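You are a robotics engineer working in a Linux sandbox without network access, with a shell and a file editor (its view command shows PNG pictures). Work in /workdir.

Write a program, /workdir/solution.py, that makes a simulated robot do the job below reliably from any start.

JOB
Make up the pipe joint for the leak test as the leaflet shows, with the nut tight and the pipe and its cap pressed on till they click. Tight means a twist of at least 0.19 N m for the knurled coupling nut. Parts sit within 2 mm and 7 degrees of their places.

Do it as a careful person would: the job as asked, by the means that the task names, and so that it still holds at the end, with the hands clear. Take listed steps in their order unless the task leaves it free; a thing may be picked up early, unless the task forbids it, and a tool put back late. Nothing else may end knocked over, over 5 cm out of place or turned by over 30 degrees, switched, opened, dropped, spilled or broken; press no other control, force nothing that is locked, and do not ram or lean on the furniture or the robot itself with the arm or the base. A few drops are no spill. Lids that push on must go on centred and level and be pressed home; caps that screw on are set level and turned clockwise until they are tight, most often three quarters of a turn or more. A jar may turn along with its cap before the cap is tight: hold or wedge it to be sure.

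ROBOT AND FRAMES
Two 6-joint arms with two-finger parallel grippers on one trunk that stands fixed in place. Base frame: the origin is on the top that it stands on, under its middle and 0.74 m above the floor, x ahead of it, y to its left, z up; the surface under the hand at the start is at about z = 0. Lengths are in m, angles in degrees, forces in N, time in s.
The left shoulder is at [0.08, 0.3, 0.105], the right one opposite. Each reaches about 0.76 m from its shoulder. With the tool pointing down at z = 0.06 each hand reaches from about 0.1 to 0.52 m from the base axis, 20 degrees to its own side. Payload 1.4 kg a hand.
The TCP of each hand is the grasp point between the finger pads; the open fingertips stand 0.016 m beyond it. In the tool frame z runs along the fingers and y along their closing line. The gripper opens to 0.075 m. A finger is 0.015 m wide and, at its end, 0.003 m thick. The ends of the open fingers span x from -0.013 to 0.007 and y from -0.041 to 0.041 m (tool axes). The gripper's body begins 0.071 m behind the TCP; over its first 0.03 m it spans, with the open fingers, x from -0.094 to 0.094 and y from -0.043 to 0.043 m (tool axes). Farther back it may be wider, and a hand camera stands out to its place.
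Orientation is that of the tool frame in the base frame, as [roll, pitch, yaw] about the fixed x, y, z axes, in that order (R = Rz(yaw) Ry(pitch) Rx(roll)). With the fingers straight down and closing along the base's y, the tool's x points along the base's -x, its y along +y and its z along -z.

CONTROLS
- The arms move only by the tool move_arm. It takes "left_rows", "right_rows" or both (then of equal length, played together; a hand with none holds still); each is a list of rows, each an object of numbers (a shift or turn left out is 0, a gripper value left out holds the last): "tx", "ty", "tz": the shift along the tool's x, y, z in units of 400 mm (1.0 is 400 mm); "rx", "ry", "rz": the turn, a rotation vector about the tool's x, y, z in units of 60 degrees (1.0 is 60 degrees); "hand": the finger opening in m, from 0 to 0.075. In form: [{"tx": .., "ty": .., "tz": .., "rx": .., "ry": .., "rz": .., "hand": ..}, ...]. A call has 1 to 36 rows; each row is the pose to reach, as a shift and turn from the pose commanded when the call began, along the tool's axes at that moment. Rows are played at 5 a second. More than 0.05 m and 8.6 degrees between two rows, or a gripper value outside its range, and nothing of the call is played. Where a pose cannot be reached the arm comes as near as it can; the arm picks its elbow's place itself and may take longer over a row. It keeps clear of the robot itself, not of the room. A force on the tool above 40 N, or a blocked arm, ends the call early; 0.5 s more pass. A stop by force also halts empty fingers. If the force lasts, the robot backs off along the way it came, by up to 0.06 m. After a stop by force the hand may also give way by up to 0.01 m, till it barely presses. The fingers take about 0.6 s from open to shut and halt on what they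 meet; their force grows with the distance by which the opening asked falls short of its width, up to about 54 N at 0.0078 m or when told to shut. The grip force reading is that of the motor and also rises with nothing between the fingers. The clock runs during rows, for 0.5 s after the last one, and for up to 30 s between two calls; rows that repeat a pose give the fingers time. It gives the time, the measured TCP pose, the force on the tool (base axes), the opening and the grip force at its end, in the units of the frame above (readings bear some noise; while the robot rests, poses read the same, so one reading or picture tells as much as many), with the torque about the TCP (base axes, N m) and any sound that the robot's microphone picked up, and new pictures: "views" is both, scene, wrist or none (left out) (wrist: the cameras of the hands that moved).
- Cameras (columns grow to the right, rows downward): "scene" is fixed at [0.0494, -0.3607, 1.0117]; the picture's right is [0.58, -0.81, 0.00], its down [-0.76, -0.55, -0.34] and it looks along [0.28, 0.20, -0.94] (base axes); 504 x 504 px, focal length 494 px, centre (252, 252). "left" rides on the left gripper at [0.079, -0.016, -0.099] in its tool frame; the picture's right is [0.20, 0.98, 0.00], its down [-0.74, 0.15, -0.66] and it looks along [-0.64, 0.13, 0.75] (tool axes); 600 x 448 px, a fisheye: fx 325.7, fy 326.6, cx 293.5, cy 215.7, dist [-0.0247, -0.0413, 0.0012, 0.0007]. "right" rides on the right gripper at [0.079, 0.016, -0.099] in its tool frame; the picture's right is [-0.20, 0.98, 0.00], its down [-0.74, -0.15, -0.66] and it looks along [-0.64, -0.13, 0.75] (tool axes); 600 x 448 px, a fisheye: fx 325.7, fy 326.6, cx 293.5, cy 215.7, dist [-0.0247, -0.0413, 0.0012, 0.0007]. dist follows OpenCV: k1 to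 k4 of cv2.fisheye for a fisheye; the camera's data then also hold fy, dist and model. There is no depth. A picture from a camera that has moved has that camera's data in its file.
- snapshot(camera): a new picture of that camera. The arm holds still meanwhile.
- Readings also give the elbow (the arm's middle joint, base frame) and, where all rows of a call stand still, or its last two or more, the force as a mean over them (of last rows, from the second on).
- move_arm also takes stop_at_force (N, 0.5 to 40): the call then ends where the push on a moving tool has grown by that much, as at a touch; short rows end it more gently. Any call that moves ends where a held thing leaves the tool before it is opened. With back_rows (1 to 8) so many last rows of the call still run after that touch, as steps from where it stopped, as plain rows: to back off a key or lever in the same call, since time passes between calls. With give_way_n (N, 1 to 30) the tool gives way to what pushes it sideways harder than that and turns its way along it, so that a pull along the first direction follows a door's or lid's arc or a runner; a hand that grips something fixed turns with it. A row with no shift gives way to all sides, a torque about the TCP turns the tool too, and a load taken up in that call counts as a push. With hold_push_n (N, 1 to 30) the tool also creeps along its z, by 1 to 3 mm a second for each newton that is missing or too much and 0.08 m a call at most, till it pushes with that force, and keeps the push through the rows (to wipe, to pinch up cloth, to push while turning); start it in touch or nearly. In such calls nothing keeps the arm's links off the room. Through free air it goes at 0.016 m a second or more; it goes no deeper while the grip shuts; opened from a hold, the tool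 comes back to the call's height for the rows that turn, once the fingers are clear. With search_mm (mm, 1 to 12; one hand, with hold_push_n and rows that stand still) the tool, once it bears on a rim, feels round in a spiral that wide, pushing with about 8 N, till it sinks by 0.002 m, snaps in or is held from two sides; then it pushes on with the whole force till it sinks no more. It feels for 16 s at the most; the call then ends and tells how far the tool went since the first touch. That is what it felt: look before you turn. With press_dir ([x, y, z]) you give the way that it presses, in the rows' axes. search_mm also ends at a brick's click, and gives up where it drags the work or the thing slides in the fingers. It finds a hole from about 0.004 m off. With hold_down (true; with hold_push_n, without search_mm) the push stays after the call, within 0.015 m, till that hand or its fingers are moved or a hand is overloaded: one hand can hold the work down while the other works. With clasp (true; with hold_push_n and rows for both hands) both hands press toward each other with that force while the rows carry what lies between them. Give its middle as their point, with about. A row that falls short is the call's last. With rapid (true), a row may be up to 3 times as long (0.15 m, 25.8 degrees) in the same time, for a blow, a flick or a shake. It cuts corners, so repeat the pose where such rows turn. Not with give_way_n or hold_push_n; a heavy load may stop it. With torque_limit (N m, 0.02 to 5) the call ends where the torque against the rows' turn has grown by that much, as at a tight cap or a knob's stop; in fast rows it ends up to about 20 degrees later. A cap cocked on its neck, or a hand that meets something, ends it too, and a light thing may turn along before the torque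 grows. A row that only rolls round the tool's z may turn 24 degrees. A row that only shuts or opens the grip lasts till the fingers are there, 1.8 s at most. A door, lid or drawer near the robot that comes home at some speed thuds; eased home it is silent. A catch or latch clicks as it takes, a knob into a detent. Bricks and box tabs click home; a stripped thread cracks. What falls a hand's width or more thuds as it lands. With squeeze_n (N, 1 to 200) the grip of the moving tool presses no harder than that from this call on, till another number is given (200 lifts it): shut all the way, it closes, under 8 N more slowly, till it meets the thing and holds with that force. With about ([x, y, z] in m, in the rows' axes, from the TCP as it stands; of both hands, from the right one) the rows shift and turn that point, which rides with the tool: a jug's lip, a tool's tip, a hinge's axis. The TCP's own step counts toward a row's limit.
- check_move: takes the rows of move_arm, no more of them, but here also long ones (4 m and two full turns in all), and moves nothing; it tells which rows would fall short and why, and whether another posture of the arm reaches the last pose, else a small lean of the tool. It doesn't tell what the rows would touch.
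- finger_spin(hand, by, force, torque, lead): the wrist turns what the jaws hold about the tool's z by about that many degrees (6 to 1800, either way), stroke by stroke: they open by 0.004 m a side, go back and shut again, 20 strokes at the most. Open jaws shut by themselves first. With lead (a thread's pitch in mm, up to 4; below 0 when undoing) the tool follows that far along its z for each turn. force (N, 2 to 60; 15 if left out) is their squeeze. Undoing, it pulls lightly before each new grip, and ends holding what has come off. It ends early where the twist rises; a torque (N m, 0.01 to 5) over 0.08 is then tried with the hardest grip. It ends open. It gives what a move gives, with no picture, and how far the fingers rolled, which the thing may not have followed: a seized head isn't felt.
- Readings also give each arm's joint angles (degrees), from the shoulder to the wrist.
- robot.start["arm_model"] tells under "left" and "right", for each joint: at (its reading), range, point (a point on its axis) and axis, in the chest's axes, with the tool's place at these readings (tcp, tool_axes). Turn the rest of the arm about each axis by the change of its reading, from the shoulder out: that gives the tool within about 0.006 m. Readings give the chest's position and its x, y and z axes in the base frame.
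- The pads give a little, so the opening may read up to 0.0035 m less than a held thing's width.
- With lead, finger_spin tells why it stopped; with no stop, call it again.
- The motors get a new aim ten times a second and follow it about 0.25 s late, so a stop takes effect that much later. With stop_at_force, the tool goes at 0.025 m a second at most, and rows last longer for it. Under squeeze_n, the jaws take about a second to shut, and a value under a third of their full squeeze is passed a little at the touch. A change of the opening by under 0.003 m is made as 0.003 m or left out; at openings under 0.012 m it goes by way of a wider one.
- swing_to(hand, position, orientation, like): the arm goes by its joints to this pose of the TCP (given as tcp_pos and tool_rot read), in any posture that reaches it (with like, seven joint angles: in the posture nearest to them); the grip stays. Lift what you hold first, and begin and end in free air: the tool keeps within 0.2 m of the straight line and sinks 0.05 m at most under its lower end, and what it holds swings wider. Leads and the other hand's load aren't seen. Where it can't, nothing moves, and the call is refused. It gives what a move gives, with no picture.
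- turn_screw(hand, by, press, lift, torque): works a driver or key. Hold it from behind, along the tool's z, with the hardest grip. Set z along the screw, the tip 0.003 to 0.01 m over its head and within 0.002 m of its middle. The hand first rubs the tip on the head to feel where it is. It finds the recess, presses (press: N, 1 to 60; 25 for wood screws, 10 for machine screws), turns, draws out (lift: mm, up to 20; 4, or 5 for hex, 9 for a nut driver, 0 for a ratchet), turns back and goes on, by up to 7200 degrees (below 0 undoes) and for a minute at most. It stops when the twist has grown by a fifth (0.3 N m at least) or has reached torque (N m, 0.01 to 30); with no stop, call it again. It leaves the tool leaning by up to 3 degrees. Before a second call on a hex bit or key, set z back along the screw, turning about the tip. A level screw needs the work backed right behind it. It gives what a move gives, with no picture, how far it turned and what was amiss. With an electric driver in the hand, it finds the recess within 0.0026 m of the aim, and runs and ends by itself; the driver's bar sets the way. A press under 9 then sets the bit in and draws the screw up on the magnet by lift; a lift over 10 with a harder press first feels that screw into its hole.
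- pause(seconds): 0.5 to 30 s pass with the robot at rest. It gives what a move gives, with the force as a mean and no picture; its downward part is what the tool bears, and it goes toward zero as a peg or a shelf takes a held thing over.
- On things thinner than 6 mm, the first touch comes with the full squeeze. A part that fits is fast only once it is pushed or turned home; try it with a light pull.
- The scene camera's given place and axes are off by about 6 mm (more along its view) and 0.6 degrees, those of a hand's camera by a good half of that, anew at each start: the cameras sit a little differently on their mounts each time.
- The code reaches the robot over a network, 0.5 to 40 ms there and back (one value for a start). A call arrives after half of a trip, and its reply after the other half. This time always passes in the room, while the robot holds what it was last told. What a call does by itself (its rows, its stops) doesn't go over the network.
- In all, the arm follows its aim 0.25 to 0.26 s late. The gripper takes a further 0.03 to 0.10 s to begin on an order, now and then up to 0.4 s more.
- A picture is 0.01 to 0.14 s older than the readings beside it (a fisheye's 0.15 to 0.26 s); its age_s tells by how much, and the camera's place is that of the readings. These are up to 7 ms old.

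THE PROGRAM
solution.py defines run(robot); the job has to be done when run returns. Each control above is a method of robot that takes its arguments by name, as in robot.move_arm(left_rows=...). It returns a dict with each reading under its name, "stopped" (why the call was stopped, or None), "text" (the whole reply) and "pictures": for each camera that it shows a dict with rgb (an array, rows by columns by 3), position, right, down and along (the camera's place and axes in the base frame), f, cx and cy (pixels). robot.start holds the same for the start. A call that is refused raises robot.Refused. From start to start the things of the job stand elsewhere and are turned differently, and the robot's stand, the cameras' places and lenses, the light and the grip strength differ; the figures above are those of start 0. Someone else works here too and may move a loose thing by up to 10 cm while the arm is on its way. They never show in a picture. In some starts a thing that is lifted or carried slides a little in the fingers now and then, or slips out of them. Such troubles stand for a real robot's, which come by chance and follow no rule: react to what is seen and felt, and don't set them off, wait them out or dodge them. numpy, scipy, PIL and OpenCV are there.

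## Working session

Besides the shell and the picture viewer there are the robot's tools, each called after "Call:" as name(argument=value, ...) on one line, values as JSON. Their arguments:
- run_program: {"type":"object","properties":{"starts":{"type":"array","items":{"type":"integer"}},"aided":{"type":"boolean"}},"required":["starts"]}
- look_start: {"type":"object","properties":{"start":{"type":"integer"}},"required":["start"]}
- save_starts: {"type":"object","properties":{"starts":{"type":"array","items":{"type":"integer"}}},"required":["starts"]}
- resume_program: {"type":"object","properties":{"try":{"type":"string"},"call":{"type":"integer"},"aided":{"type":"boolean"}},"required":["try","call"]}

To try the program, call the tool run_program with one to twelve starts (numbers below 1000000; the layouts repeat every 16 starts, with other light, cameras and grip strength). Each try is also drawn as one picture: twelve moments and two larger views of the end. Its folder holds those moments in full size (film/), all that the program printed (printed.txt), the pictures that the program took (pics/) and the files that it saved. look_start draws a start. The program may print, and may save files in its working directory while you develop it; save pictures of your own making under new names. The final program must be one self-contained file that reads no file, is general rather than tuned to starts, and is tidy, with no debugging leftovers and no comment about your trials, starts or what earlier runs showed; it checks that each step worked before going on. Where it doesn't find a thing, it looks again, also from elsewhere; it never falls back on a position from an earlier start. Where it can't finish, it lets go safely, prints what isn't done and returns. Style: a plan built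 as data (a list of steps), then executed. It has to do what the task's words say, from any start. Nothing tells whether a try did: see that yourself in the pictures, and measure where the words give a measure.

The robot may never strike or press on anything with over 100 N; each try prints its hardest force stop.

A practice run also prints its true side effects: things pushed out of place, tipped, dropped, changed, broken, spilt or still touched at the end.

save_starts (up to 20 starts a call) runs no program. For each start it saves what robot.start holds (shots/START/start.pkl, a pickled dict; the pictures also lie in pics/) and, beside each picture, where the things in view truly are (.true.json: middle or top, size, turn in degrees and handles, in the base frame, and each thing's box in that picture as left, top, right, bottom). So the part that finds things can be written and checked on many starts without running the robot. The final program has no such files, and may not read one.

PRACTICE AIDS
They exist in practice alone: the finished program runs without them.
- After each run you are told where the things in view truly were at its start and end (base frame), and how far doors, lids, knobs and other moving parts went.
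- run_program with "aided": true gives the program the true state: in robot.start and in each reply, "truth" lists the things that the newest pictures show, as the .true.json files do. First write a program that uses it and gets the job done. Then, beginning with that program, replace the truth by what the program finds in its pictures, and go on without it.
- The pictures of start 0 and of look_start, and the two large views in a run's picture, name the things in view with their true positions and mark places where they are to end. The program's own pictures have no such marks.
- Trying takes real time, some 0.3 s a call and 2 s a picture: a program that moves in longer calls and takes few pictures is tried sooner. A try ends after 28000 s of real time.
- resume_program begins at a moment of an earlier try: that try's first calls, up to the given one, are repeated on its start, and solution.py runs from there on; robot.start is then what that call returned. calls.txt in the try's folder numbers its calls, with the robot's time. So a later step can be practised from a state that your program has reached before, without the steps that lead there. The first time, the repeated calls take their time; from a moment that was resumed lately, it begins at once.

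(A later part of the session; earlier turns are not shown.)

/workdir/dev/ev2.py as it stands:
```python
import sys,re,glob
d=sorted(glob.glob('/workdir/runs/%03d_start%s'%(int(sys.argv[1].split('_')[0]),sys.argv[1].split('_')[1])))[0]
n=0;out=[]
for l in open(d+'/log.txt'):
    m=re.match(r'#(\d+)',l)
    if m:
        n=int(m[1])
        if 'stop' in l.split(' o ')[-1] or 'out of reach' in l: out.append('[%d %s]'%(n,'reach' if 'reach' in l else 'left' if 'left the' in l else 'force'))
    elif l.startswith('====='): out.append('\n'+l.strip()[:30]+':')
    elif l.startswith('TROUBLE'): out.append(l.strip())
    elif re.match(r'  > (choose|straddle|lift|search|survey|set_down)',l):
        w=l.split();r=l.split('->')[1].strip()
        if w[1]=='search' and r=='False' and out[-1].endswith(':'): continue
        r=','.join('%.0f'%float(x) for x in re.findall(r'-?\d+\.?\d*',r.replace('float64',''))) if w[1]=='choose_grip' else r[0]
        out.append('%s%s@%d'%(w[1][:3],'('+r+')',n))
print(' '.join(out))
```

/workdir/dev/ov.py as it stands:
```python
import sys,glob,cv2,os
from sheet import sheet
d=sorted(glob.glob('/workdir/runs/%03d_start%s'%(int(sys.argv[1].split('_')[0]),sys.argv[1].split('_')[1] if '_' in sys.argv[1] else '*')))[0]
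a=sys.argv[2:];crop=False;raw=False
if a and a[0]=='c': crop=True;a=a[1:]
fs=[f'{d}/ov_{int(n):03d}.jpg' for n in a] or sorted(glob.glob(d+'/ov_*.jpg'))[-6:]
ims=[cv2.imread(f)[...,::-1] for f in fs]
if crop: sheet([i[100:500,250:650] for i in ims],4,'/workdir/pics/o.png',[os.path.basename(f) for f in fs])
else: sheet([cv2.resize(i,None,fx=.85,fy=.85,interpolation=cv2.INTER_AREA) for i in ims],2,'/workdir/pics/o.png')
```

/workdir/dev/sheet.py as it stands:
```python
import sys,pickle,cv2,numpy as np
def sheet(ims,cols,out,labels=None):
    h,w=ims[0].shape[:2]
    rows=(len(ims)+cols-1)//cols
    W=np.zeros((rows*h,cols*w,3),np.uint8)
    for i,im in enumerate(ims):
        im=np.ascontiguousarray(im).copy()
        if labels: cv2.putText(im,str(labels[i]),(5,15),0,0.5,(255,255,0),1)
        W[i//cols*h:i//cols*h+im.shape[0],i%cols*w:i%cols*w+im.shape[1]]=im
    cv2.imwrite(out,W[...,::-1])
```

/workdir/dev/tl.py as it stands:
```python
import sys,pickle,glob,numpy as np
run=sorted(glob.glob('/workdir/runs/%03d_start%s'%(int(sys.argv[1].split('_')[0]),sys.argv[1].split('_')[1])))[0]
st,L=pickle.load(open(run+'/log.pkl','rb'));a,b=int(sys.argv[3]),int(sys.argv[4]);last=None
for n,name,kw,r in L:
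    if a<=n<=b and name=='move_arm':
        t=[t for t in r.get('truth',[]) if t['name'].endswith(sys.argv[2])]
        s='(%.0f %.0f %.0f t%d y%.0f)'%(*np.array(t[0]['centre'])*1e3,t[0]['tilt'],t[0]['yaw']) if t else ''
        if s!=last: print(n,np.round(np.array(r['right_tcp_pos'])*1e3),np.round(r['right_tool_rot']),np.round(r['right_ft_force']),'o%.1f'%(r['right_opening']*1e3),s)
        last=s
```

```bash
cd /workdir; cat src/e_hand.py; cat src/h_joint.py | head -220
```

```text
# ---------------------------------------------------------------- moving the hand

WIDE = 0.075
ROW_SHIFT, ROW_TURN = 0.4, 60 * DEG
# How far each joint trails its command against friction.
FRICTION = np.array([0.25, 0.3, 0.4, 0.4, 0.35, 0.3]) * DEG
# The most that one move adds to the reckoned lag of the tool behind its command.
LAG_STEP = spread(1, 1, 0.4, 0.4)
STIFFNESS = np.array([80.0, 80, 80, 10, 10, 10])


class Trouble(Exception):
    """A step that did not work."""


def facing(heading, tilt):
    """The tool's turn with the fingers down, leaning outward by tilt along a heading (degrees)."""
    return turn(heading * DEG * UP) @ turn([0, -tilt * DEG, 0]) @ np.diag([-1.0, 1, -1])


def bend(force):
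    """How far the tool is bent up beyond what the readings tell, when it bears down with that force."""
    return 0.8 * MM * np.clip(force / 8, 0, 3) ** 2


def between(a, b, step, turn_step=6 * DEG):
    """Poses in even steps from a (left out) to b."""
    change = b.minus(a)
    count = int(max(1, np.ceil(np.linalg.norm(change[:3]) / step), np.ceil(np.linalg.norm(change[3:]) / turn_step)))
    return [a.moved(change * k / count) for k in range(1, count + 1)]


class Hand:
    """The right hand, moved in true base coordinates."""

    def __init__(self, robot):
        self.robot = robot
        self.chain = Chain(robot.start["arm_model"]["right"], np.array(robot.start["chest position"]))
        self.q, self.lean, self.lag, self.sounds = None, np.zeros(6), np.zeros(6), ""
        self.note(robot.start)
        self.command = self.read
        self.belief = Belief(self.read.inv() @ View(robot.start["pictures"]["right"]).pose)

    def note(self, reply):
        q = np.radians(reply["right_joint angles"])[JOINTS]
        if self.q is not None:
            self.lean = np.clip(self.lean + (q - self.q) / (0.25 * DEG), -1, 1)
        self.q = q
        rotation = Rotation.from_euler("xyz", reply["right_tool_rot"], degrees=True)
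        self.read = Pose(reply["right_tcp_pos"], rotation.as_matrix())
        self.force, self.torque = np.array(reply["right_ft_force"]), np.array(reply["right_ft_torque"])
        self.opening, self.squeeze = reply["right_opening"], reply["right_gripper_force"]
        text = reply.get("text", "")
        self.fell_short = re.search(r"out of reach.*?row (\d+)", text)
        self.stopped = bool(reply.get("stopped") or self.fell_short)
        self.sounds += " ".join(line for line in text.splitlines() if line.startswith("heard"))

    def call(self, control, **arguments):
        self.note(getattr(self.robot, control)(**arguments))

    def error(self, posture):
        """Takes a read pose to the true one; near the last picture, also by what only that picture showed."""
        error = posture.error(self.belief.errors)
        if not self.belief.shots:
            return error
        last = self.belief.shots[-1]
        nearness = np.exp(-np.sum((posture.tool.minus(last.posture.tool) / np.repeat([0.08, 0.35], 3)) ** 2))
        return (error @ posture.tool).moved(nearness * last.slack) @ posture.tool.inv()

    @property
    def tool(self):
        return self.error(Posture(self.chain, self.q, self.lean, self.read)) @ self.read

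    def reading_at(self, goal, q=None, margin=2 * DEG):
        """What the pose will read with the tool truly at goal, the joint angles there, and how far they miss."""
        q = self.q if q is None else q
        read, miss = goal, 0.0
        for _ in range(3):
            read = self.error(Posture(self.chain, q, self.lean, read)).inv() @ goal
            q, miss = self.chain.solve(read, q, margin)
        return read, q, miss

    def heading_of(self, place):
        return float(np.degrees(np.arctan2(*(place - self.chain.points[0])[1::-1])))

    def play(self, poses, opening=None, **options):
        """Commands a run of read poses, one to a row."""
        poses = [pose for a, b in zip([self.command] + poses, poses) for pose in between(a, b, 0.045, 8.2 * DEG)]
        for first in range(0, len(poses), 36):
            rows, batch = [], poses[first:first + 36]
            for pose in batch:
                local = self.command.inv() @ pose
                values = np.r_[local.p / ROW_SHIFT, rotvec(local.R) / ROW_TURN]
                rows.append(dict(zip(("tx", "ty", "tz", "rx", "ry", "rz"), values.tolist())))
                if opening is not None:
                    rows[-1]["hand"] = float(np.clip(opening, 0, WIDE))
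            self.call("move_arm", right_rows=rows, **options)
            if self.stopped:
                pressing = self.fell_short and self.force[2] > 5
                self.command = batch[int(self.fell_short[1]) - 1] if pressing else self.read
                break
            self.command = batch[-1]

    def path(self, goals, step, force=0.0):
        """Read poses along straight lines through true poses, each as near as the joints allow."""
        poses, q, corner = [], self.q, self.command
        for goal in goals:
            rest = self.reading_at(goal, q)[0].shifted((bend(self.force[2]) - bend(force)) * UP)
            line = between(corner, self.loaded(rest, force), step)
            corner = line[-1]
            for pose in line:
                q, miss = self.chain.solve(pose, q)
                poses.append(pose if miss < 0.1 * MM else self.chain.frames(q)[2])
        return poses, q

    def move(self, *goals, step=0.035, rest=1, **options):
        """Goes in straight lines through true poses, and rests for so many rows at the last."""
        poses, _ = self.path(goals, step)
        self.play(poses + poses[-1:] * rest, **options)

    def ease(self, *goals, step=0.003, shake=3.0, steady=(0, 0, 0.01), free=True, force=0.0, **options):
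        """Like move, but shakes the joints out of their friction on the way, about a steady point of the tool."""
        poses, q = self.path(goals, step, force)
        points, axes, tool = self.chain.frames(q)
        patterns = FRICTION * (1 - 2 * np.indices([2] * 6).reshape(6, -1).T)[:32]
        quietest = patterns[np.linalg.norm(patterns @ joint_rates(points, axes, tool(steady))[:3].T, axis=1).argmin()]
        twitch = shake * joint_rates(points, axes, tool.p) @ quietest
        sizes = np.r_[np.ones(len(poses)), 1, 0.8, 0.65, 0.5, 0.35, 0.2, 0, 0]
        sizes[-2::-2] *= -1
        poses += poses[-1:] * 8
        self.play([pose.moved(twitch * size - self.lag * (force == 0)) for pose, size in zip(poses, sizes)], **options)
        if free and not self.stopped and self.force[2] < 2.5:
            change = np.clip(0.4 * (self.read.minus(self.command) - self.lag), -LAG_STEP, LAG_STEP)
            self.lag = np.clip(self.lag + change, -6 * LAG_STEP, 6 * LAG_STEP)

    def loaded(self, rest, force):
        """The command under which the tool stays at the read pose rest and bears down with that force."""
        q, _ = self.chain.solve(rest, self.q, 0)
        points, axes, tool = self.chain.frames(q)
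        return self.chain.frames(q - force * joint_rates(points, axes, tool.p)[2] / STIFFNESS)[2] if force else rest

    def grip(self, opening, rows=4, **options):
        self.play([self.command] * rows, opening, **options)

    def holds(self, width):
        return self.opening > max(width - 0.007, width / 3)

    @property
    def wide(self):
        return bool(self.opening > WIDE - MM)

    @property
    def clicked(self):
        return "snap" in self.sounds or "click" in self.sounds

    def shot(self):
        """A picture from where the hand comes to rest, and a Shot to hold what it shows."""
        for _ in range(8):
            before = self.read
            self.call("pause", seconds=0.5)
            if np.linalg.norm(self.read.minus(before) * [1, 1, 1, 0.1, 0.1, 0.1]) < 0.5 * MM:
                break
        view = View(self.robot.snapshot(camera="right")["pictures"]["right"])
        posture = Posture(self.chain, self.q, self.lean, view.pose @ self.belief.given_mount.inv())
        shot = Shot(posture, SLACK * (1 + bend(self.force[2]) / MM))
        shot.slack[2] = bend(self.force[2])
        view.blind_to_hand(self.opening, self.belief.mount)
        self.belief.in_view(shot, view, ())
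        return shot, view


# ---------------------------------------------------------------- making up the joint

class Seat:
    """How a part goes on. Heights are those of its foot over the table (mm), forces are in N.

    It enters at mouth, leaves the fingers at release and ends at home. A tight fit needs force from the start;
    no push is harder than most. The fingertips, opened by tips, can push on its face (mm over its foot).
    """

    def __init__(self, mouth, release, home, face, tips, force=0, most=26, clicks=False, covers=None):
        self.mouth, self.release, self.home, self.face, self.tips = np.array([mouth, release, home, face, tips]) * MM
        self.force, self.most, self.clicks, self.covers = force, most, clicks, covers


SEATS = {
    "pipe": Seat(85, 42, 40, face=120, tips=21, most=4, clicks=True),
    "thrust ring": Seat(159, 87, 75, face=12, tips=27.5, force=10, most=18),
    "grip ring": Seat(160, 92, 87, face=13, tips=27.5, most=12),
    "nut": Seat(160, 76, 76, face=42, tips=29, most=8, covers="grip ring"),
    "liner": Seat(160, 144, 136.5, face=27, tips=17, force=10),
    "cap": Seat(162, 140, 138, face=34, tips=20, most=4, clicks=True, covers="liner"),
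}
SEAL_ON_RIM, NUT_DOWN = 0.1587, 0.067
# The twist on the nut as the motors read it (N m); that includes the joints' friction.
TIGHT = 0.45
# Where a part is tried against its mouth: outward from the arm's base, and to the left.
PECKS = np.array([(0, 0), (0, 0), (0.9, 0), (-0.9, 0), (0, 0.8), (0, -0.8), (1.8, 0), (-1.8, 0), (0.9, 0.8),
                  (-0.9, -0.8), (0.9, -0.8), (-0.9, 0.8)]) * MM


class Job(Picker):
    def __init__(self, robot):
        super().__init__(robot)
        self.heights = {}  # how high the parts that are on the joint stand

    # ---- steering along the joint's axis

    @property
    def axis(self):
        """The foot of the joint's axis: that of the pipe, once it is in."""
        if "pipe" in self.done:
            return self.scene["pipe"].pose @ Pose(-SEATS["pipe"].home * UP)
        return self.scene["stand"].pose

    @property
    def steered(self):
        """In the tool frame: the foot of the held part, or else the point between the fingertips."""
        return self.scene[self.held].pose if self.held else Pose([0.004, 0, TIP], facing(0, 15).T)

    def aim(self, height, offset=(0, 0)):
        """The tool's pose that puts the steered point at that height, square to the axis."""
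        local, base = self.steered, self.axis
        heading = self.hand.heading_of(base.p)
        R = facing(heading, self.held_tilt if self.held else 15)
        R = aligning(R @ local.axis, base.axis) @ R
        return Pose(base(height * UP) + turn(heading * DEG * UP) @ [*offset, 0] - R @ local.p, R)

    def upright(self, height, tilt=0):
        """The tool's pose with the TCP at that height on the axis."""
        return Pose(self.axis(height * UP), facing(self.hand.heading_of(self.axis.p), tilt))

    def on_axis(self, point):
        """Where a point is against the axis: outward from the arm's base, to the left, and up."""
        base = self.axis
        height = (point - base.p) @ base.axis
        return turn(-self.hand.heading_of(base.p) * DEG * UP) @ (point - base(height * UP)) + height * UP

    @property
    def place(self):
        return self.on_axis(self.hand.tool(self.steered.p))

    def bring(self, height, offset=(0, 0), **options):
        """Eases the steered point to a place on the axis, and returns where it has got to."""
        self.hand.ease(self.aim(height, offset), steady=self.steered.p, **options)
        self.scene.look()
        if self.held and not self.hand.holds(self.part.width):
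            raise Trouble(f"the {self.held} slipped out")
        return self.place

    def hover(self, height, offset=(0, 0), within=0.5 * MM):
        """Like bring, but tries again, a little less particular each time, till the place is hit."""
        lag = self.hand.lag
        for ease in (1, 1, 1.3, 1.6, 2, 2.4, 2.8):
            if np.linalg.norm((self.bring(height, offset) - [*offset, height]) * [1, 1, 0.25]) < ease * within:
                return
        self.hand.lag = lag

    # ---- setting on

    def check_held(self):
        if not self.look_at_held():
            raise Trouble(f"the {self.held} slipped out")
        if not self.handy:
            self.set_down()
            raise Trouble("the part has shifted too far in the fingers")

    def fetch(self, name, height):
        """Picks a part up and carries it to that height over the joint."""
        if self.held not in (None, name):
            self.set_down()
        if not self.held:
            self.pick(name)
        self.hand.sounds = ""
        for _ in range(3):
            self.travel(self.aim(height))
            self.check_held()
            if np.linalg.norm(self.place - height * UP) < 0.01:
                break
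        if self.scene["pipe" if "pipe" in self.done else "stand"].match < 0.2:
            self.done.remove("stand")
            raise Trouble("the stand is not where it was")

    def thread(self):
        """Feels the held part into its mouth."""
        seat = SEATS[self.held]
        for count, offset in enumerate(PECKS):
            if count % 3 == 1:
                self.hand.move(self.aim(seat.mouth + 0.012), step=0.005)
                self.check_held()
            self.hover(seat.mouth + 0.003, offset)
            place = self.bring(seat.mouth - 0.006, offset, step=0.0015, free=False)
            if place[2] > seat.mouth - 0.003 and seat.force:
                place = self.bring(seat.mouth - 0.006, offset, step=0.0015, free=False, force=14)
            if place[2] < seat.mouth - 0.003:
                return
        raise Trouble(f"the {self.held} would not go on")

    def slide(self, floor, force, most):
        """Pushes down to that height with as much force as it takes, up to most; returns the height reached."""
        height = self.place[2]
        while height > floor + MM and force <= most:
            goal = max(floor, height - 0.016)
            height, before = self.bring(goal, shake=2.5, free=False, force=force)[2], height
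            force = force + 4 if before - height < (before - goal) / 2 else max(0.0, min(force + 2, self.hand.force[2]))
        return self.bring(height, free=False)[2]

    def press(self):
        """Presses the held part down ever harder, till it clicks."""
        hand, rest = self.hand, self.hand.read
        for force in (3, 6, 10, 15, 20, 25, 30, 34):
            pressing = hand.loaded(rest, force)
            hand.play(between(hand.command, pressing, 0.003, 1 * DEG) + [pressing])
            rest = Pose(np.r_[rest.p[:2], hand.read.p[2]], rest.R)
            if hand.clicked:
                break
        hand.play(between(hand.command, rest, 0.005, 2 * DEG))

    def set_on(self, name):
        """Takes a part that is threaded on down to its seat, or near it, and lets it go."""
        seat = SEATS[name]
        self.heights[name] = self.place[2]
        self.scene.drop(seat.covers)
        self.heights[name] = self.slide(seat.release, seat.force, seat.most)
        if seat.clicks:
            self.press()
        self.let_go()
        if seat.force:
            self.tamp(name)

    def tamp(self, name):
        """Pushes a part that is on the joint home with the fingertips."""
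        seat = SEATS[name]
        self.hover(self.heights[name] + seat.face + 0.005, within=0.8 * MM)
        self.hand.grip(seat.tips)
        self.bring(self.heights[name] + seat.face - 0.002, step=0.002, free=False)
        height = self.slide(seat.home + seat.face, 8, 26 if seat.force else seat.most)
        if seat.clicks:
            self.press()
        self.hand.move(self.aim(height + 0.006), step=0.003)
        self.hand.grip(0.05)
        self.heights[name] = height - seat.face

    # ---- checking

    def view_joint(self, height):
        self.look_from(self.beside(self.scene["stand"].pose.p, 0.03, height, 15))

    def measure(self, name, low, high):
        """Looks for a part on the axis between two heights; returns how high it stands, or None."""
        scene, base = self.scene, self.scene["stand"].pose
        scene.drop(name)
        self.heights.pop(name, None)
        self.view_joint(max(0.2, high + SHAPES[name].height + 0.025))
        others = scene.stand_ins()
        fits = [Thing(name, base @ Pose(height * UP), spread(0.3, 3, 0.5)) for height in np.arange(low, high, 0.003)]
        for fit in fits:
            scene.view.refine(fit, (4, 3, 2), others)
        best = max(fits, key=lambda fit: fit.match * fit.support)
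        if best.match > 0.45:
            thing = scene.put(name, Thing(name, base @ Pose(base.inv()(best.pose.p) * UP), spread(0.3, 1.5, 0.4)))
            scene.refit((3, 2, 2))
            self.heights[name] = base.inv()(thing.pose.p)[2]
        return self.heights.get(name)

    def confirm(self, name, home):
        height = self.measure(name, home, home + 0.016)
        if height is None or abs(height - home) > 2.5 * MM:
            raise Trouble(f"the {name} is not in its place")

    def push_again(self, name):
        """If an earlier try left the part on the joint, pushes it home and says so."""
        seat = SEATS[name]
        if not self.held and name in self.left_at and name not in self.heights:
            self.measure(name, seat.home, seat.mouth)
        if name not in self.heights:
            return False
        self.travel(self.aim(self.heights[name] + seat.face + 0.015))
        self.tamp(name)
        return True

    def sees_seal_on_rim(self):
        """Whether the seal lies on the pipe's rim or hangs cocked around it."""
        scene = self.scene
        scene.drop("seal")
        self.view_joint(0.2)
        middle, others = self.axis((SEAL_ON_RIM + 0.003) * UP), scene.stand_ins()
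        poses = [self.axis @ Pose(SEAL_ON_RIM * UP)]
        poses += [(hinge(middle, lean) @ poses[0]).shifted(-0.003 * UP) for lean in circle(22 * DEG, 0, 12)]
```

```bash
cd /workdir; cat src/h_joint.py | tail -n +221; cat dev/j.py
```

```text
        fits = [Thing("seal", pose, spread(2, 0.6 if pose is poses[0] else 2, 5)) for pose in poses]
        for fit in fits:
            scene.view.refine(fit, (8, 5, 3, 2, 2), others)
        best = max(fits, key=lambda fit: fit.match * fit.support * (1.15 if fit is fits[0] else 1))
        if best.match > 0.45 and np.linalg.norm((best.pose(0.003 * UP) - middle)[:2]) < 0.006:
            scene.put("seal", best)
        return "seal" in scene

    # ---- the steps

    def find_stand(self, name):
        hand, scene = self.hand, self.scene
        if not self.held:
            scene.look()
            hand.move(hand.tool.shifted(0.06 * UP), opening=WIDE)
        for n in [name, *self.done]:
            scene.drop(n)
        for lookout in LOOKOUTS[name]:
            self.look_from(self.lookout(*lookout))
            if scene.find(name):
                if "pipe" in self.done:
                    home = scene[name].pose @ Pose(SEATS["pipe"].home * UP)
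                    scene.put("pipe", Thing("pipe", home, spread(3, 0.5, 0.4)))
                for view in ((0.03, 0.16, 10), (0.02, 0.15, 28), (0.02, 0.15, 15, 35)):
                    self.look_from(self.beside(scene[name].pose.p, *view))
                if scene.sees(name):
                    return
        raise Trouble("the stand was not found")

    def fit(self, name):
        seat = SEATS[name]
        if not self.push_again(name):
            self.fetch(name, seat.mouth + 0.015)
            self.thread()
            self.set_on(name)
        if seat.clicks and not self.hand.clicked:
            raise Trouble(f"the {name} did not click")
        self.confirm(name, seat.home)

    def lay_seal(self, name):
        if not self.held and name in self.left_at and self.sees_seal_on_rim():
            return
        self.fetch(name, PIPE_TOP + 0.015)
        self.hover(PIPE_TOP + 0.002)
        self.bring(SEAL_ON_RIM - 0.3 * MM, step=0.0015, free=False)
        self.let_go()
        if not self.soft:
            self.back_off()
        if not self.sees_seal_on_rim():
            raise Trouble("the seal did not stay on the pipe")

    def push_over_rim(self, offset):
        """With the held thrust ring, pushes the seal over the pipe's rim and follows it onto the pipe."""
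        for force in (20, 24, 27, 30):
            self.hover(PIPE_TOP + 0.0055, offset)
            height = self.bring(PIPE_TOP + 0.001, offset / 2, shake=2.5, free=False, force=force)[2]
            if height < PIPE_TOP - 0.007:
                return
            self.hand.move(self.aim(PIPE_TOP + 0.005), self.aim(PIPE_TOP + 0.02), step=0.005)
            self.check_held()
            self.hover(PIPE_TOP + 0.0055)
            if self.bring(PIPE_TOP - 0.003, step=0.0015, free=False)[2] < PIPE_TOP + 0.001:
                break
            offset = offset / 2
        self.thread()

    def drive_seal(self, name):
        """Pushes the seal onto the pipe with the thrust ring, and both down into the socket."""
        if not self.push_again(name):
            offset = np.zeros(2)
            if "seal" in self.scene:
                offset = self.on_axis(self.grip_point("seal"))[:2] * 0.7
            self.fetch(name, PIPE_TOP + 0.02)
            self.scene.drop("seal")
            self.push_over_rim(offset)
            self.set_on(name)
        if abs(self.heights[name] - SEATS[name].home) > 0.004:
            raise Trouble("the seal and the thrust ring did not go home")

    def roll(self, middle, angle, push=0.0):
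        """Rolls the tool to an angle from its middle pose, bearing down a little; returns the angle read."""
        hand = self.hand
        start = rotvec((middle.inv() @ hand.command).R)[2] / DEG
        angles = np.linspace(start, angle, int(abs(angle - start) / 8) + 2)[1:]
        hand.play([middle @ Pose(push * UP, turn(a * DEG * UP)) for a in np.r_[angles, angle]])
        return rotvec((middle.inv() @ hand.read).R)[2] / DEG

    def tighten(self, _):
        """Turns the nut clockwise, stroke by stroke, till the twist has risen."""
        hand = self.hand
        hand.move(self.upright(0.185, 12), self.upright(0.13, 5), self.upright(0.107), step=0.015, opening=WIDE)
        self.scene.look()
        hand.ease(self.upright(0.107))
        middle, stiff, tight = hand.command, 0, False
        for _ in range(12):
            hand.grip(0.066, rows=2)
            aim = angle = self.roll(middle, -80)
            hand.grip(0, rows=3)
            while aim < 75 and not tight:
                aim += 4 if hand.torque[2] > 0.14 or stiff else 20
                angle = self.roll(middle, aim, 0.004)
                stiff += hand.torque[2] > 0.3
                tight = hand.torque[2] >= TIGHT or stiff >= 7
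            if tight:
                break
        self.roll(middle, angle)
        hand.grip(WIDE)
        self.roll(middle, 0)
        hand.move(self.upright(0.13, 5), self.upright(0.185, 12), step=0.015)
        if not tight:
            raise Trouble("the nut did not come tight")
        self.confirm("nut", NUT_DOWN)

    def retire(self, _=None):
        """Takes the hand away, empty."""
        if self.held:
            self.set_down()
        self.travel(*self.raised([self.lookout(-22, 0.24, 0.23, 15)]))

    def recover(self):
        """After a trouble: leaves a part that is on the joint there, and gives up one that has gone."""
        if self.held and (self.held in self.heights or not self.look_at_held()):
            self.let_go()
        if not self.held:
            self.hand.grip(WIDE)


# ---------------------------------------------------------------- the plan

Step = namedtuple("Step", "name action text")
PLAN = [
    Step("stand", Job.find_stand, "find the stand"),
    Step("pipe", Job.fit, "press the pipe into the socket till it clicks"),
    Step("seal", Job.lay_seal, "lay the seal on the pipe"),
    Step("thrust ring", Job.drive_seal, "push the seal home with the thrust ring"),
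    Step("grip ring", Job.fit, "put the grip ring on"),
    Step("nut", Job.fit, "set the nut on"),
    Step("tight nut", Job.tighten, "screw the nut tight"),
    Step("liner", Job.fit, "push the liner into the pipe"),
    Step("cap", Job.fit, "press the cap on till it clicks"),
    Step("hand", Job.retire, "take the hand away"),
]
TRIES = 4


def execute(job, plan):
    """Does the first step that is not done, again and again; returns the steps that are left."""
    failures = Counter()
    while True:
        left = [step for step in plan if step.name not in job.done]
        if not left or failures[left[0].name] == TRIES:
            return left
        step = left[0]
        try:
            step.action(job, step.name)
            job.done.append(step.name)
        except (Trouble, job.hand.robot.Refused) as trouble:
            print(f"Trouble with the step '{step.text}': {trouble}.")
            failures[step.name] += 1
            job.recover()


def run(robot):
    job = Job(robot)
    left = execute(job, PLAN)
    if left:
        job.retire()
        print("Not done: " + "; ".join(step.text for step in left) + ".")
    else:
        print("The joint is made up: pipe and cap have clicked, and the nut is tight.")
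"""Runs the plan with logging: j.go FIRST LAST [checkpoint]"""
from harness import *
import harness as H, sol
SHORT={'pipe':'marked pipe','nut':'knurled coupling nut','cap':'push-on cap','liner':'pipe liner','seal':'rubber seal'}
def tt(name):
    t=H.REC.truth.get(SHORT.get(name,name))
    return '' if t is None else 'T(%.0f %.0f z%.0f t%d y%.0f)'%(t['centre'][0]*1e3,t['centre'][1]*1e3,t['foot_top_z'][0]*1e3,t['tilt'],t['yaw'])
JOB=None;NOW=[]
STEP={3:['seal','thrust ring'],7:['liner'],2:['seal']}
def hook():
    if hasattr(Scene,'_hooked'): return
    Scene._hooked=True
    look=Scene.look
    def look2(sc,*a,**k):
        look(sc,*a,**k);j=JOB
        extra=''
        if j and j.held and j.held in sc and 'stand' in sc and ('pipe' in sc or 'pipe' not in j.done):
            l=sc[j.held].pose
            extra='HELD %s loc %s tilt %.1f foot %s %s'%(j.held,l(PARTS[j.held].height*UP)*1e3,angle_between((j.hand.tool@l).axis,UP),j.place*1e3,tt(j.held))
        elif j and 'pipe' in j.done and 'pipe' in sc and np.linalg.norm(j.place[:2])<0.01: extra='TIPS %s'%(j.place*1e3)+' '.join(n[:4]+tt(n) for n in PARTS if n!='pipe' and n in NOW)
        say('    look',' '.join(f'{n[:6]}:{t.match:.2f}/{t.support:.0f}' for n,t in sc.things.items() if t.support>3 and t.kind!='board' and (not (j and j.held) or n in (j.held,'pipe') or j.held=='pipe' and n=='stand')),extra)
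        draw(sc,'')
    Scene.look=look2
    def wrap(cls,name):
        f=getattr(cls,name)
        def g(s,*a,**k):
            r=f(s,*a,**k);say('  >',name,*[x for x in a if isinstance(x,(str,int,float))],'->',r if not isinstance(r,Pose) else '');return r
        setattr(cls,name,g)
    f0=Job.sees_seal_on_rim
    def sor(s):
        r=f0(s);say('  > seal_on_rim',r and s.on_axis(s.scene['seal'].pose(0.003*UP))[:2]*1e3,r and '%.2f'%s.scene['seal'].match,tt('seal'));return r
    Job.sees_seal_on_rim=sor
    for n in ('find',): wrap(Scene,n)
    for n in ('choose_grip','straddle','press','pick','slide','thread','measure','tamp','lift','search','survey','set_down','push_over_rim'): wrap(Job,n)
def start(robot,cp=None):
    global JOB
    hook()
    JOB=restore(cp) if cp else Job(robot)
    return JOB
def logged(k,step):
    def action(job,name):
        say('=====',k,step.text,'lag',job.hand.lag*U);NOW[:]=STEP.get(k,[])
        try: step.action(job,name)
        except Trouble as e:
            say('TROUBLE',e);raise
        job.done.append(name);say('   ',*[n+tt(n) for n in job.done[-2:]]);checkpoint(job,str(k));job.done.pop()
    return step._replace(action=action)
def go(robot,first='0',last='99',cp=None):
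    job=start(robot,cp)
    left=execute(job,[logged(k,s) for k,s in enumerate(PLAN) if k<=int(last)])
    if left: job.retire();print('Not done',[s.name for s in left])
```

```bash
cd /workdir; sed -n 78,112p src/g_job.py; cat dev/harness.py; sed -i "s/if 'stop' in l.split(' o ')\[-1\] or 'out of reach' in l/if 'STOP' in l or 'out of reach' in l/" dev/ev2.py; grep -n '^#18[7-9]\|^#19\|^#20' runs/076_start201/log.txt | head -12
```

```text
            yield pose.shifted(max(0, floor - pose.p[2]) * UP)

    def travel(self, goal):
        """Goes to a pose, over whatever stands in the way."""
        start = self.hand.tool
        self.hand.move(*self.raised([start] + between(start, goal, 0.03)), goal)

    def lookout(self, heading, distance, height, tilt):
        base = self.hand.chain.points[0] * [1, 1, 0]
        return Pose(base + turn(heading * DEG * UP) @ [distance, 0, height], facing(heading, tilt))

    def beside(self, place, back, height, tilt, swing=0):
        heading = self.hand.heading_of(place) + swing
        return Pose(place * [1, 1, 0] + turn(heading * DEG * UP) @ [-back, 0, height], facing(heading, tilt))

    def look_from(self, goal):
        self.travel(*self.raised([goal]))
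        self.scene.look()

    # ---- finding

    def search(self, name, views):
        """Seeks a part from one view after another, and takes a closer look at what it finds."""
        scene = self.scene
        for view in views:
            self.look_from(view)
            if scene.find(name, fallen=True):
                self.look_from(self.beside(self.grip_point(name), 0.03, 0.17, 15))
                if scene.sees(name) or scene.find(name, fallen=True):
                    self.left_at[name] = self.grip_point(name)
                    return True
        return False

    def survey(self, name):
        """Finds a part's board afresh, with all that is still on it; says whether the part is among that."""
import sys,os,pickle,time,traceback,importlib,re
import numpy as np, cv2
import sol
from sol import *
np.set_printoptions(precision=2,suppress=True,linewidth=200)
LOG=None;BUDGET=[99999]
def say(*a):
    print(*a,file=LOG,flush=True)
U=np.array([1e3,1e3,1e3,1/DEG,1/DEG,1/DEG])
class Rec:
    def __init__(s,robot,n=0):
        s.robot=robot;s.start=robot.start;s.Refused=robot.Refused;s.n=n;s.truth={};s.log=[];s.keep(robot.start)
    def keep(s,r):
        for t in r.get('truth',[]) or []: s.truth[t['name']]=t
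    def __getattr__(s,name):
        f=getattr(s.robot,name)
        def call(**kw):
            s.n+=1
            if len(s.log)>=BUDGET[0]: raise RuntimeError('budget')
            r=f(**kw);s.keep(r)
            rr=dict(r);rr['pictures']={k:{**v,'rgb':cv2.imencode('.png',np.asarray(v['rgb']))[1]} for k,v in r.get('pictures',{}).items()}
            s.log.append((s.n,name,kw,rr))
            o={k:v for k,v in kw.items() if not k.endswith('rows')};rows=kw.get('right_rows')
            extra=' | '.join(l for l in r.get('text','').split('\n') if l and not re.match(r'(t:|left_|right_|chest|pict|Pict|truth|right joints allow)',l))
            say(f'#{s.n}',name,len(rows) if rows else '',o,('hand %.4f'%rows[-1]['hand']) if rows and 'hand' in rows[-1] else '','t',r.get('t'),r.get('right_tcp_pos'),'F',r.get('right_ft_force'),'T',r.get('right_ft_torque'),'o',r.get('right_opening'),r.get('right_gripper_force'),extra[:400])
            return r
        return call
REC=None
def truth(name):
    for k,t in REC.truth.items():
        if k.endswith(name) or (name=='liner' and 'liner' in k): return '%s c=%s tilt=%s z=%s size=%s'%(name,np.array(t['centre'])*1e3,t.get('tilt'),np.array(t.get('foot_top_z',0))*1e3,np.array(t['size'])*1e3)
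def draw(scene,tag):
    v=scene.view;k=1.5
    im=cv2.resize((255*(v.rgb/255.)**.7).astype(np.uint8),None,fx=k,fy=k,interpolation=cv2.INTER_CUBIC)
    P=scene.belief.in_view(scene.shot,v,scene.things.values())
    for t,p in P.items():
        v.blind=v.rim if t.held else v.rim|v.hand
        e,uv,n=v.outline(p,P.values())
        if len(e)<2: continue
        s,w=v.find_edges(e,uv,n,2)
        for u,ss,ww in zip(uv,s,w):
            cv2.circle(im,tuple(np.round(((u+.5)*k-.5)*16).astype(int)),8,(0,255,0) if ww>0.2 and abs(ss)<1 else (255,0,255),-1,cv2.LINE_AA,4)
    cv2.putText(im,f'{REC.n} {tag}',(5,20),0,.6,(255,255,0),2)
    cv2.imwrite(f'ov_{REC.n:03d}.jpg',im[:520,:,::-1],[cv2.IMWRITE_JPEG_QUALITY,90])
def report(scene,tag=''):
    say('   look',tag,'slack',scene.shot.slack*U,' '.join(f'{n}:{t.match:.2f}/{t.support:.0f}' for n,t in scene.things.items() if t.support>0))
    draw(scene,tag)
def checkpoint(state,tag):
    h=state.hand;r=h.robot;h.robot=None;v=state.scene.view;state.scene.view=None
    pickle.dump((state,REC.n,REC.truth),open(f'cp_{tag}.pkl','wb'));h.robot=r;state.scene.view=v
    say('== checkpoint',tag,'call',REC.n)
def restore(path):
    state,REC.n,REC.truth=pickle.load(open('/workdir/runs/'+path,'rb'));state.hand.robot=REC
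    if isinstance(state.scene.fingertips,Thing): state.scene.fingertips=[state.scene.fingertips]
    return state
def main(robot,script,args):
    global LOG,REC
    LOG=open('log.txt','w');REC=Rec(robot)
    try:
        name,_,fn=script.partition('.')
        getattr(importlib.import_module(name),fn or 'run')(REC,*args)
    except Exception:
        say(traceback.format_exc());print(traceback.format_exc()[-600:])
    pickle.dump((robot.start,REC.log),open('log.pkl','wb'))

class Replay:
    """Gives back the replies of a recorded run."""
    class Refused(Exception): pass
    def __init__(s,run):
        s.start,s.calls=pickle.load(open(f'/workdir/runs/{run}/log.pkl','rb'));s.i=0
    def __getattr__(s,name):
        def call(**kw):
            r=dict(s.calls[s.i][3]);s.i+=1
            r['pictures']={k:{**v,'rgb':cv2.imdecode(v['rgb'],1)} for k,v in r['pictures'].items()}
            return r
        return call
32:#19 move_arm 5 {}  t 24.5 [0.2844, -0.4678, 0.2031] F [-2.1, 1.2, -2.4] T [0.0, -0.03, -0.04] o 0.075 0.0 
33:#20 pause  {'seconds': 0.5}  t 25.6 [0.2852, -0.4683, 0.2035] F [-1.3, 0.9, -0.5] T [0.0, 0.02, -0.01] o 0.075 0.0 
280:#187 snapshot  {'camera': 'right'}  t None None F None T None o None None taken
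284:#188 move_arm 15 {}  t 293.3 [0.3416, -0.3022, 0.0992] F [0.8, -0.3, 2.5] T [-0.01, 0.07, 0.01] o 0.0746 0.0 
285:#189 pause  {'seconds': 0.5}  t 294.3 [0.3407, -0.3022, 0.0982] F [-0.7, 0.6, 0.2] T [-0.02, 0.02, -0.01] o 0.0746 0.1 
286:#190 pause  {'seconds': 0.5}  t 295.3 [0.3407, -0.3022, 0.0981] F [-0.6, -0.3, 0.4] T [0.04, 0.02, -0.02] o 0.0746 0.0 
287:#191 snapshot  {'camera': 'right'}  t None None F None T None o None None taken
290:#192 move_arm 4 {} hand 0.0528 t 297.1 [0.3407, -0.3019, 0.0968] F [-0.1, -1.6, 0.7] T [0.02, 0.02, 0.01] o 0.0527 0.1 
291:#193 move_arm 5 {}  t 298.6 [0.3409, -0.2994, 0.1245] F [0.6, -0.1, -0.8] T [0.0, -0.02, 0.01] o 0.0527 0.0 
292:#194 move_arm 4 {} hand 0.0750 t 300.1 [0.3411, -0.2995, 0.1267] F [-0.9, 0.2, 0.5] T [0.04, 0.0, 0.02] o 0.0746 0.1 
293:#195 move_arm 15 {}  t 303.7 [0.2947, -0.307, 0.2018] F [-0.9, 0.1, -1.5] T [0.0, -0.06, 0.01] o 0.0746 0.0 
294:#196 pause  {'seconds': 0.5}  t 304.7 [0.2948, -0.3069, 0.2019] F [-0.6, -1.1, -0.7] T [0.0, 0.01, -0.03] o 0.0746 0.0 
```

```bash
cd /workdir; ls runs/076_start201 | grep ov_ | tr '\n' ' ' | head -c 1500; echo; awk '/^#187 /,/^#235 /' runs/076_start201/log.txt | cut -c1-170 | grep -v '^#' | head -70
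```

```text
ov_002.jpg ov_006.jpg ov_009.jpg ov_012.jpg ov_015.jpg ov_018.jpg ov_022.jpg ov_025.jpg ov_028.jpg ov_031.jpg ov_035.jpg ov_039.jpg ov_046.jpg ov_050.jpg ov_053.jpg ov_056.jpg ov_059.jpg ov_063.jpg ov_066.jpg ov_073.jpg ov_076.jpg ov_079.jpg ov_082.jpg ov_085.jpg ov_089.jpg ov_092.jpg ov_099.jpg ov_102.jpg ov_105.jpg ov_108.jpg ov_111.jpg ov_114.jpg ov_117.jpg ov_121.jpg ov_124.jpg ov_127.jpg ov_130.jpg ov_133.jpg ov_136.jpg ov_139.jpg ov_142.jpg ov_145.jpg ov_148.jpg ov_158.jpg ov_161.jpg ov_164.jpg ov_167.jpg ov_170.jpg ov_174.jpg ov_178.jpg ov_184.jpg ov_187.jpg ov_191.jpg ov_197.jpg ov_200.jpg ov_203.jpg ov_209.jpg ov_212.jpg ov_215.jpg ov_218.jpg ov_221.jpg ov_227.jpg ov_230.jpg ov_233.jpg ov_236.jpg ov_239.jpg ov_245.jpg ov_248.jpg ov_251.jpg ov_257.jpg ov_260.jpg ov_263.jpg ov_269.jpg ov_272.jpg ov_275.jpg ov_281.jpg ov_284.jpg ov_287.jpg ov_295.jpg ov_298.jpg ov_301.jpg ov_304.jpg ov_308.jpg ov_312.jpg ov_318.jpg ov_321.jpg ov_324.jpg ov_327.jpg ov_330.jpg ov_333.jpg ov_336.jpg ov_339.jpg ov_343.jpg ov_346.jpg ov_353.jpg ov_356.jpg ov_359.jpg ov_362.jpg ov_365.jpg ov_368.jpg ov_371.jpg ov_375.jpg ov_378.jpg ov_381.jpg ov_388.jpg ov_391.jpg ov_394.jpg ov_397.jpg ov_400.jpg ov_403.jpg ov_407.jpg ov_411.jpg ov_417.jpg ov_420.jpg ov_423.jpg ov_426.jpg ov_430.jpg ov_436.jpg ov_439.jpg ov_442.jpg ov_445.jpg ov_448.jpg ov_454.jpg ov_458.jpg ov_461.jpg ov_464.jpg ov_470.jpg ov_473.jpg ov_476.jpg ov_479.jpg ov_482.jpg ov_488.jpg ov_491.jpg ov_494.jpg ov_497.jpg ov_500.jpg ov_5
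    look stand:0.73/103 pipe:0.97/102 nut:1.00/65 cap:0.82/75 
  > search cap -> True
  > choose_grip cap -> (np.float64(-55.67232326128567), 30)
    look stand:0.78/82 pipe:0.93/47 nut:0.88/96 cap:0.12/19 
  > straddle cap -55.67232326128567 30 -> False
    look stand:0.75/97 pipe:0.98/78 nut:1.00/45 
  > find cap -> True
    look stand:0.74/103 pipe:0.98/106 nut:0.92/61 cap:0.89/79 
  > search cap -> True
  > choose_grip cap -> (np.float64(-61.22845553878487), 30)
    look stand:0.78/72 pipe:0.95/53 nut:0.91/100 cap:0.16/24 
  > straddle cap -61.22845553878487 30 -> False
    look stand:0.76/98 pipe:0.96/76 nut:0.98/44 
  > find cap -> True
    look stand:0.75/105 pipe:0.94/102 nut:0.93/62 cap:0.89/81 
  > search cap -> True
  > choose_grip cap -> (np.float64(119.59196874766201), -38)
    look stand:1.00/25 nut:0.95/39 cap:0.46/44 
    look stand:0.94/32 nut:1.00/28 cap:0.51/55 
    look cap:0.44/63 
  > straddle cap 119.59196874766201 -38 -> False
    look stand:0.76/98 pipe:1.00/75 nut:0.95/42 
  > find cap -> True
    look stand:0.76/107 pipe:0.98/108 nut:0.99/68 cap:0.88/77 
  > search cap -> True
  > choose_grip cap -> (np.float64(118.06419164139743), -38)
    look stand:0.88/47 nut:0.98/100 cap:0.46/34 
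```

```bash
cd /workdir/dev; python ov.py 76_201 c 184 187 191 200 203 215 218 221; python tl.py 76_201 cap 184 230 | head -5
```

```text
185 [ 314. -307.  187.] [-177.   18. -174.] [2. 0. 3.] o74.6 (340 -307 20 t90 y48)
```

View /workdir/pics/o.png

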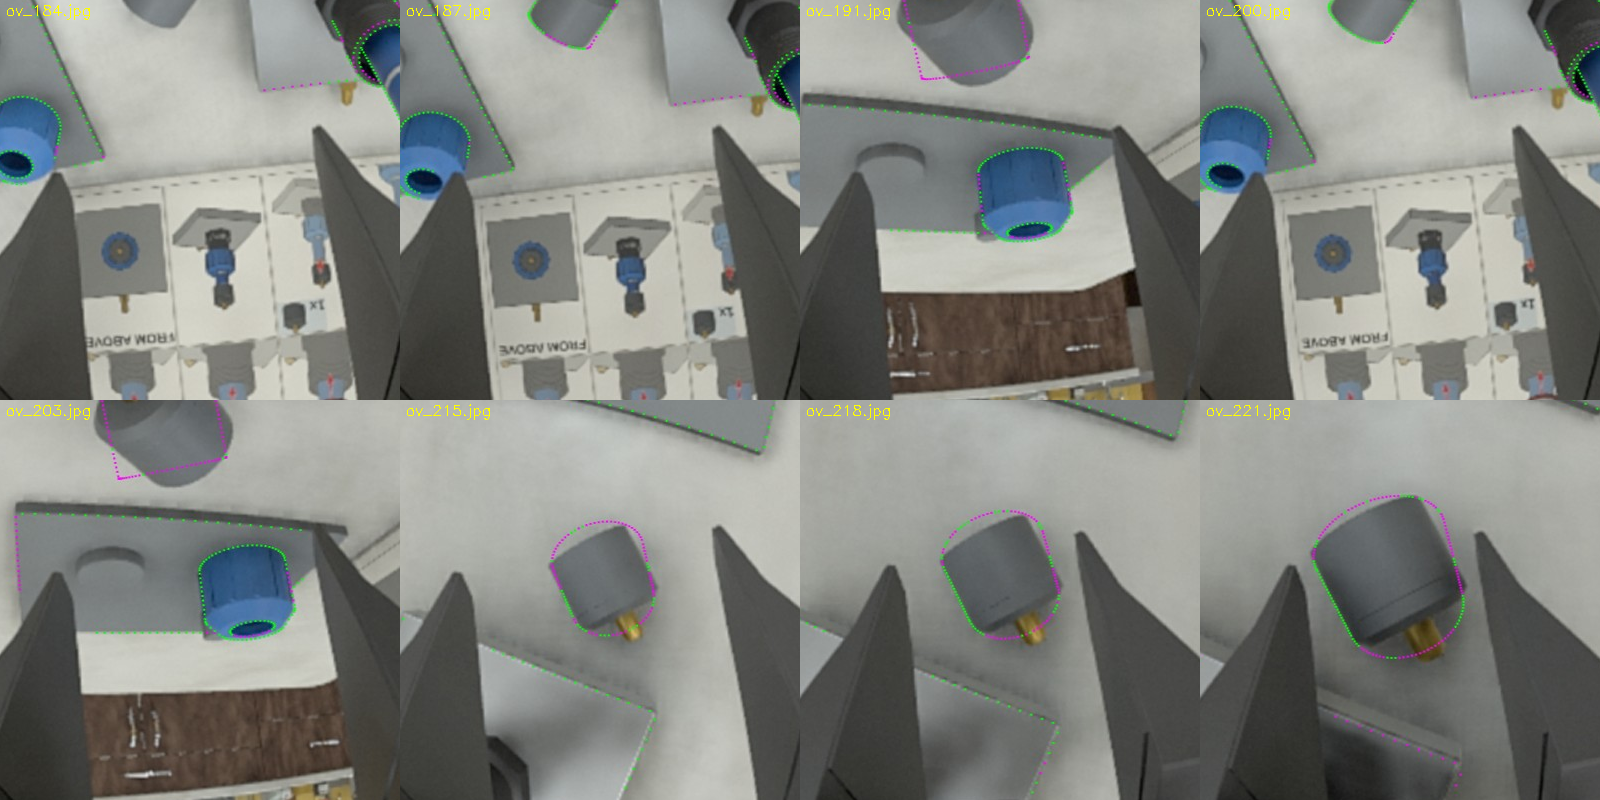

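```bash
cd /workdir/dev; cat hy.py; cat same.py; cat x13.py; python ov.py 76_201 184 187 200 212
```

```text
"""Offline: replay RUN_START with the code it ran (solNN.py must equal sol.py) up to the look at call N and save the state: hy.py RUN_START N..."""
import sys,os,glob,pickle
import harness as H, j
from harness import *
run=sorted(glob.glob('/workdir/runs/%03d_start%s'%(int(sys.argv[1].split('_')[0]),sys.argv[1].split('_')[1])))[0]
os.chdir(run);H.LOG=open('/dev/null','w');marks=[int(a) for a in sys.argv[2:]]
rp=Replay(os.path.basename(run));H.REC=Rec(rp)
cps=[(pickle.load(open(f,'rb'))[1],f) for f in glob.glob('cp_[0-9].pkl')]
cps=[c for c in cps if c[0]<min(marks)]
if cps:
    job=restore(os.path.basename(run)+'/'+max(cps)[1]);rp.i=H.REC.n
else: job=Job(H.REC)
look=Scene.look
def look2(sc,*a,**k):
    look(sc,*a,**k)
    if H.REC.n in marks:
        checkpoint(job,'n%d'%H.REC.n);print('saved',H.REC.n,job.held,job.done)
        if H.REC.n==max(marks): sys.exit()
Scene.look=look2
execute(job,PLAN)
"""replays a recorded try through solution.py and compares the commands: same.py RUN_START"""
import sys,glob,pickle,numpy as np,cv2,importlib.util
spec=importlib.util.spec_from_file_location('s','/workdir/solution.py');S=importlib.util.module_from_spec(spec);spec.loader.exec_module(S)
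run=sorted(glob.glob('/workdir/runs/%03d_start%s'%(int(sys.argv[1].split('_')[0]),sys.argv[1].split('_')[1])))[0]
class R:
    class Refused(Exception): pass
    def __init__(s):
        s.start,s.calls=pickle.load(open(run+'/log.pkl','rb'));s.i=0;s.worst=0
        s.start={k:v for k,v in s.start.items() if k!='truth'}
    def __getattr__(s,name):
        def call(**kw):
            n,nm,k0,r=s.calls[s.i];s.i+=1
            assert nm==name,(n,nm,name)
            if 'right_rows' in kw:
                a,b=[np.array([list(x.values()) for x in k['right_rows']]) for k in (kw,k0)]
                assert a.shape==b.shape,(n,a.shape,b.shape)
                s.worst=max(s.worst,np.abs(a-b).max())
            r={k:v for k,v in r.items() if k!='truth'};r['pictures']={k:{**v,'rgb':cv2.imdecode(v['rgb'],1)} for k,v in r['pictures'].items()}
            return r
        return call
r=R()
try: S.run(r)
finally: print(r.i,len(r.calls),'worst row difference',r.worst)
"""from a snapshot of an unaided try: x13.run START LAST DONE..."""
from harness import *
import j,harness as H
def run(robot,start,last,*done):
    st=pickle.load(open(f'/workdir/shots/{start}/start.pkl','rb'))
    r=robot.pause(seconds=0.5)
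    robot.start={**st,**r,'pictures':robot.snapshot(camera='right')['pictures']}
    H.BUDGET[0]=260
    job=j.start(robot);job.done=[d.replace('_',' ') for d in done]
    left=execute(job,[j.logged(k,s) for k,s in enumerate(PLAN) if k<=int(last)])
    print('left',[s.name for s in left])
```

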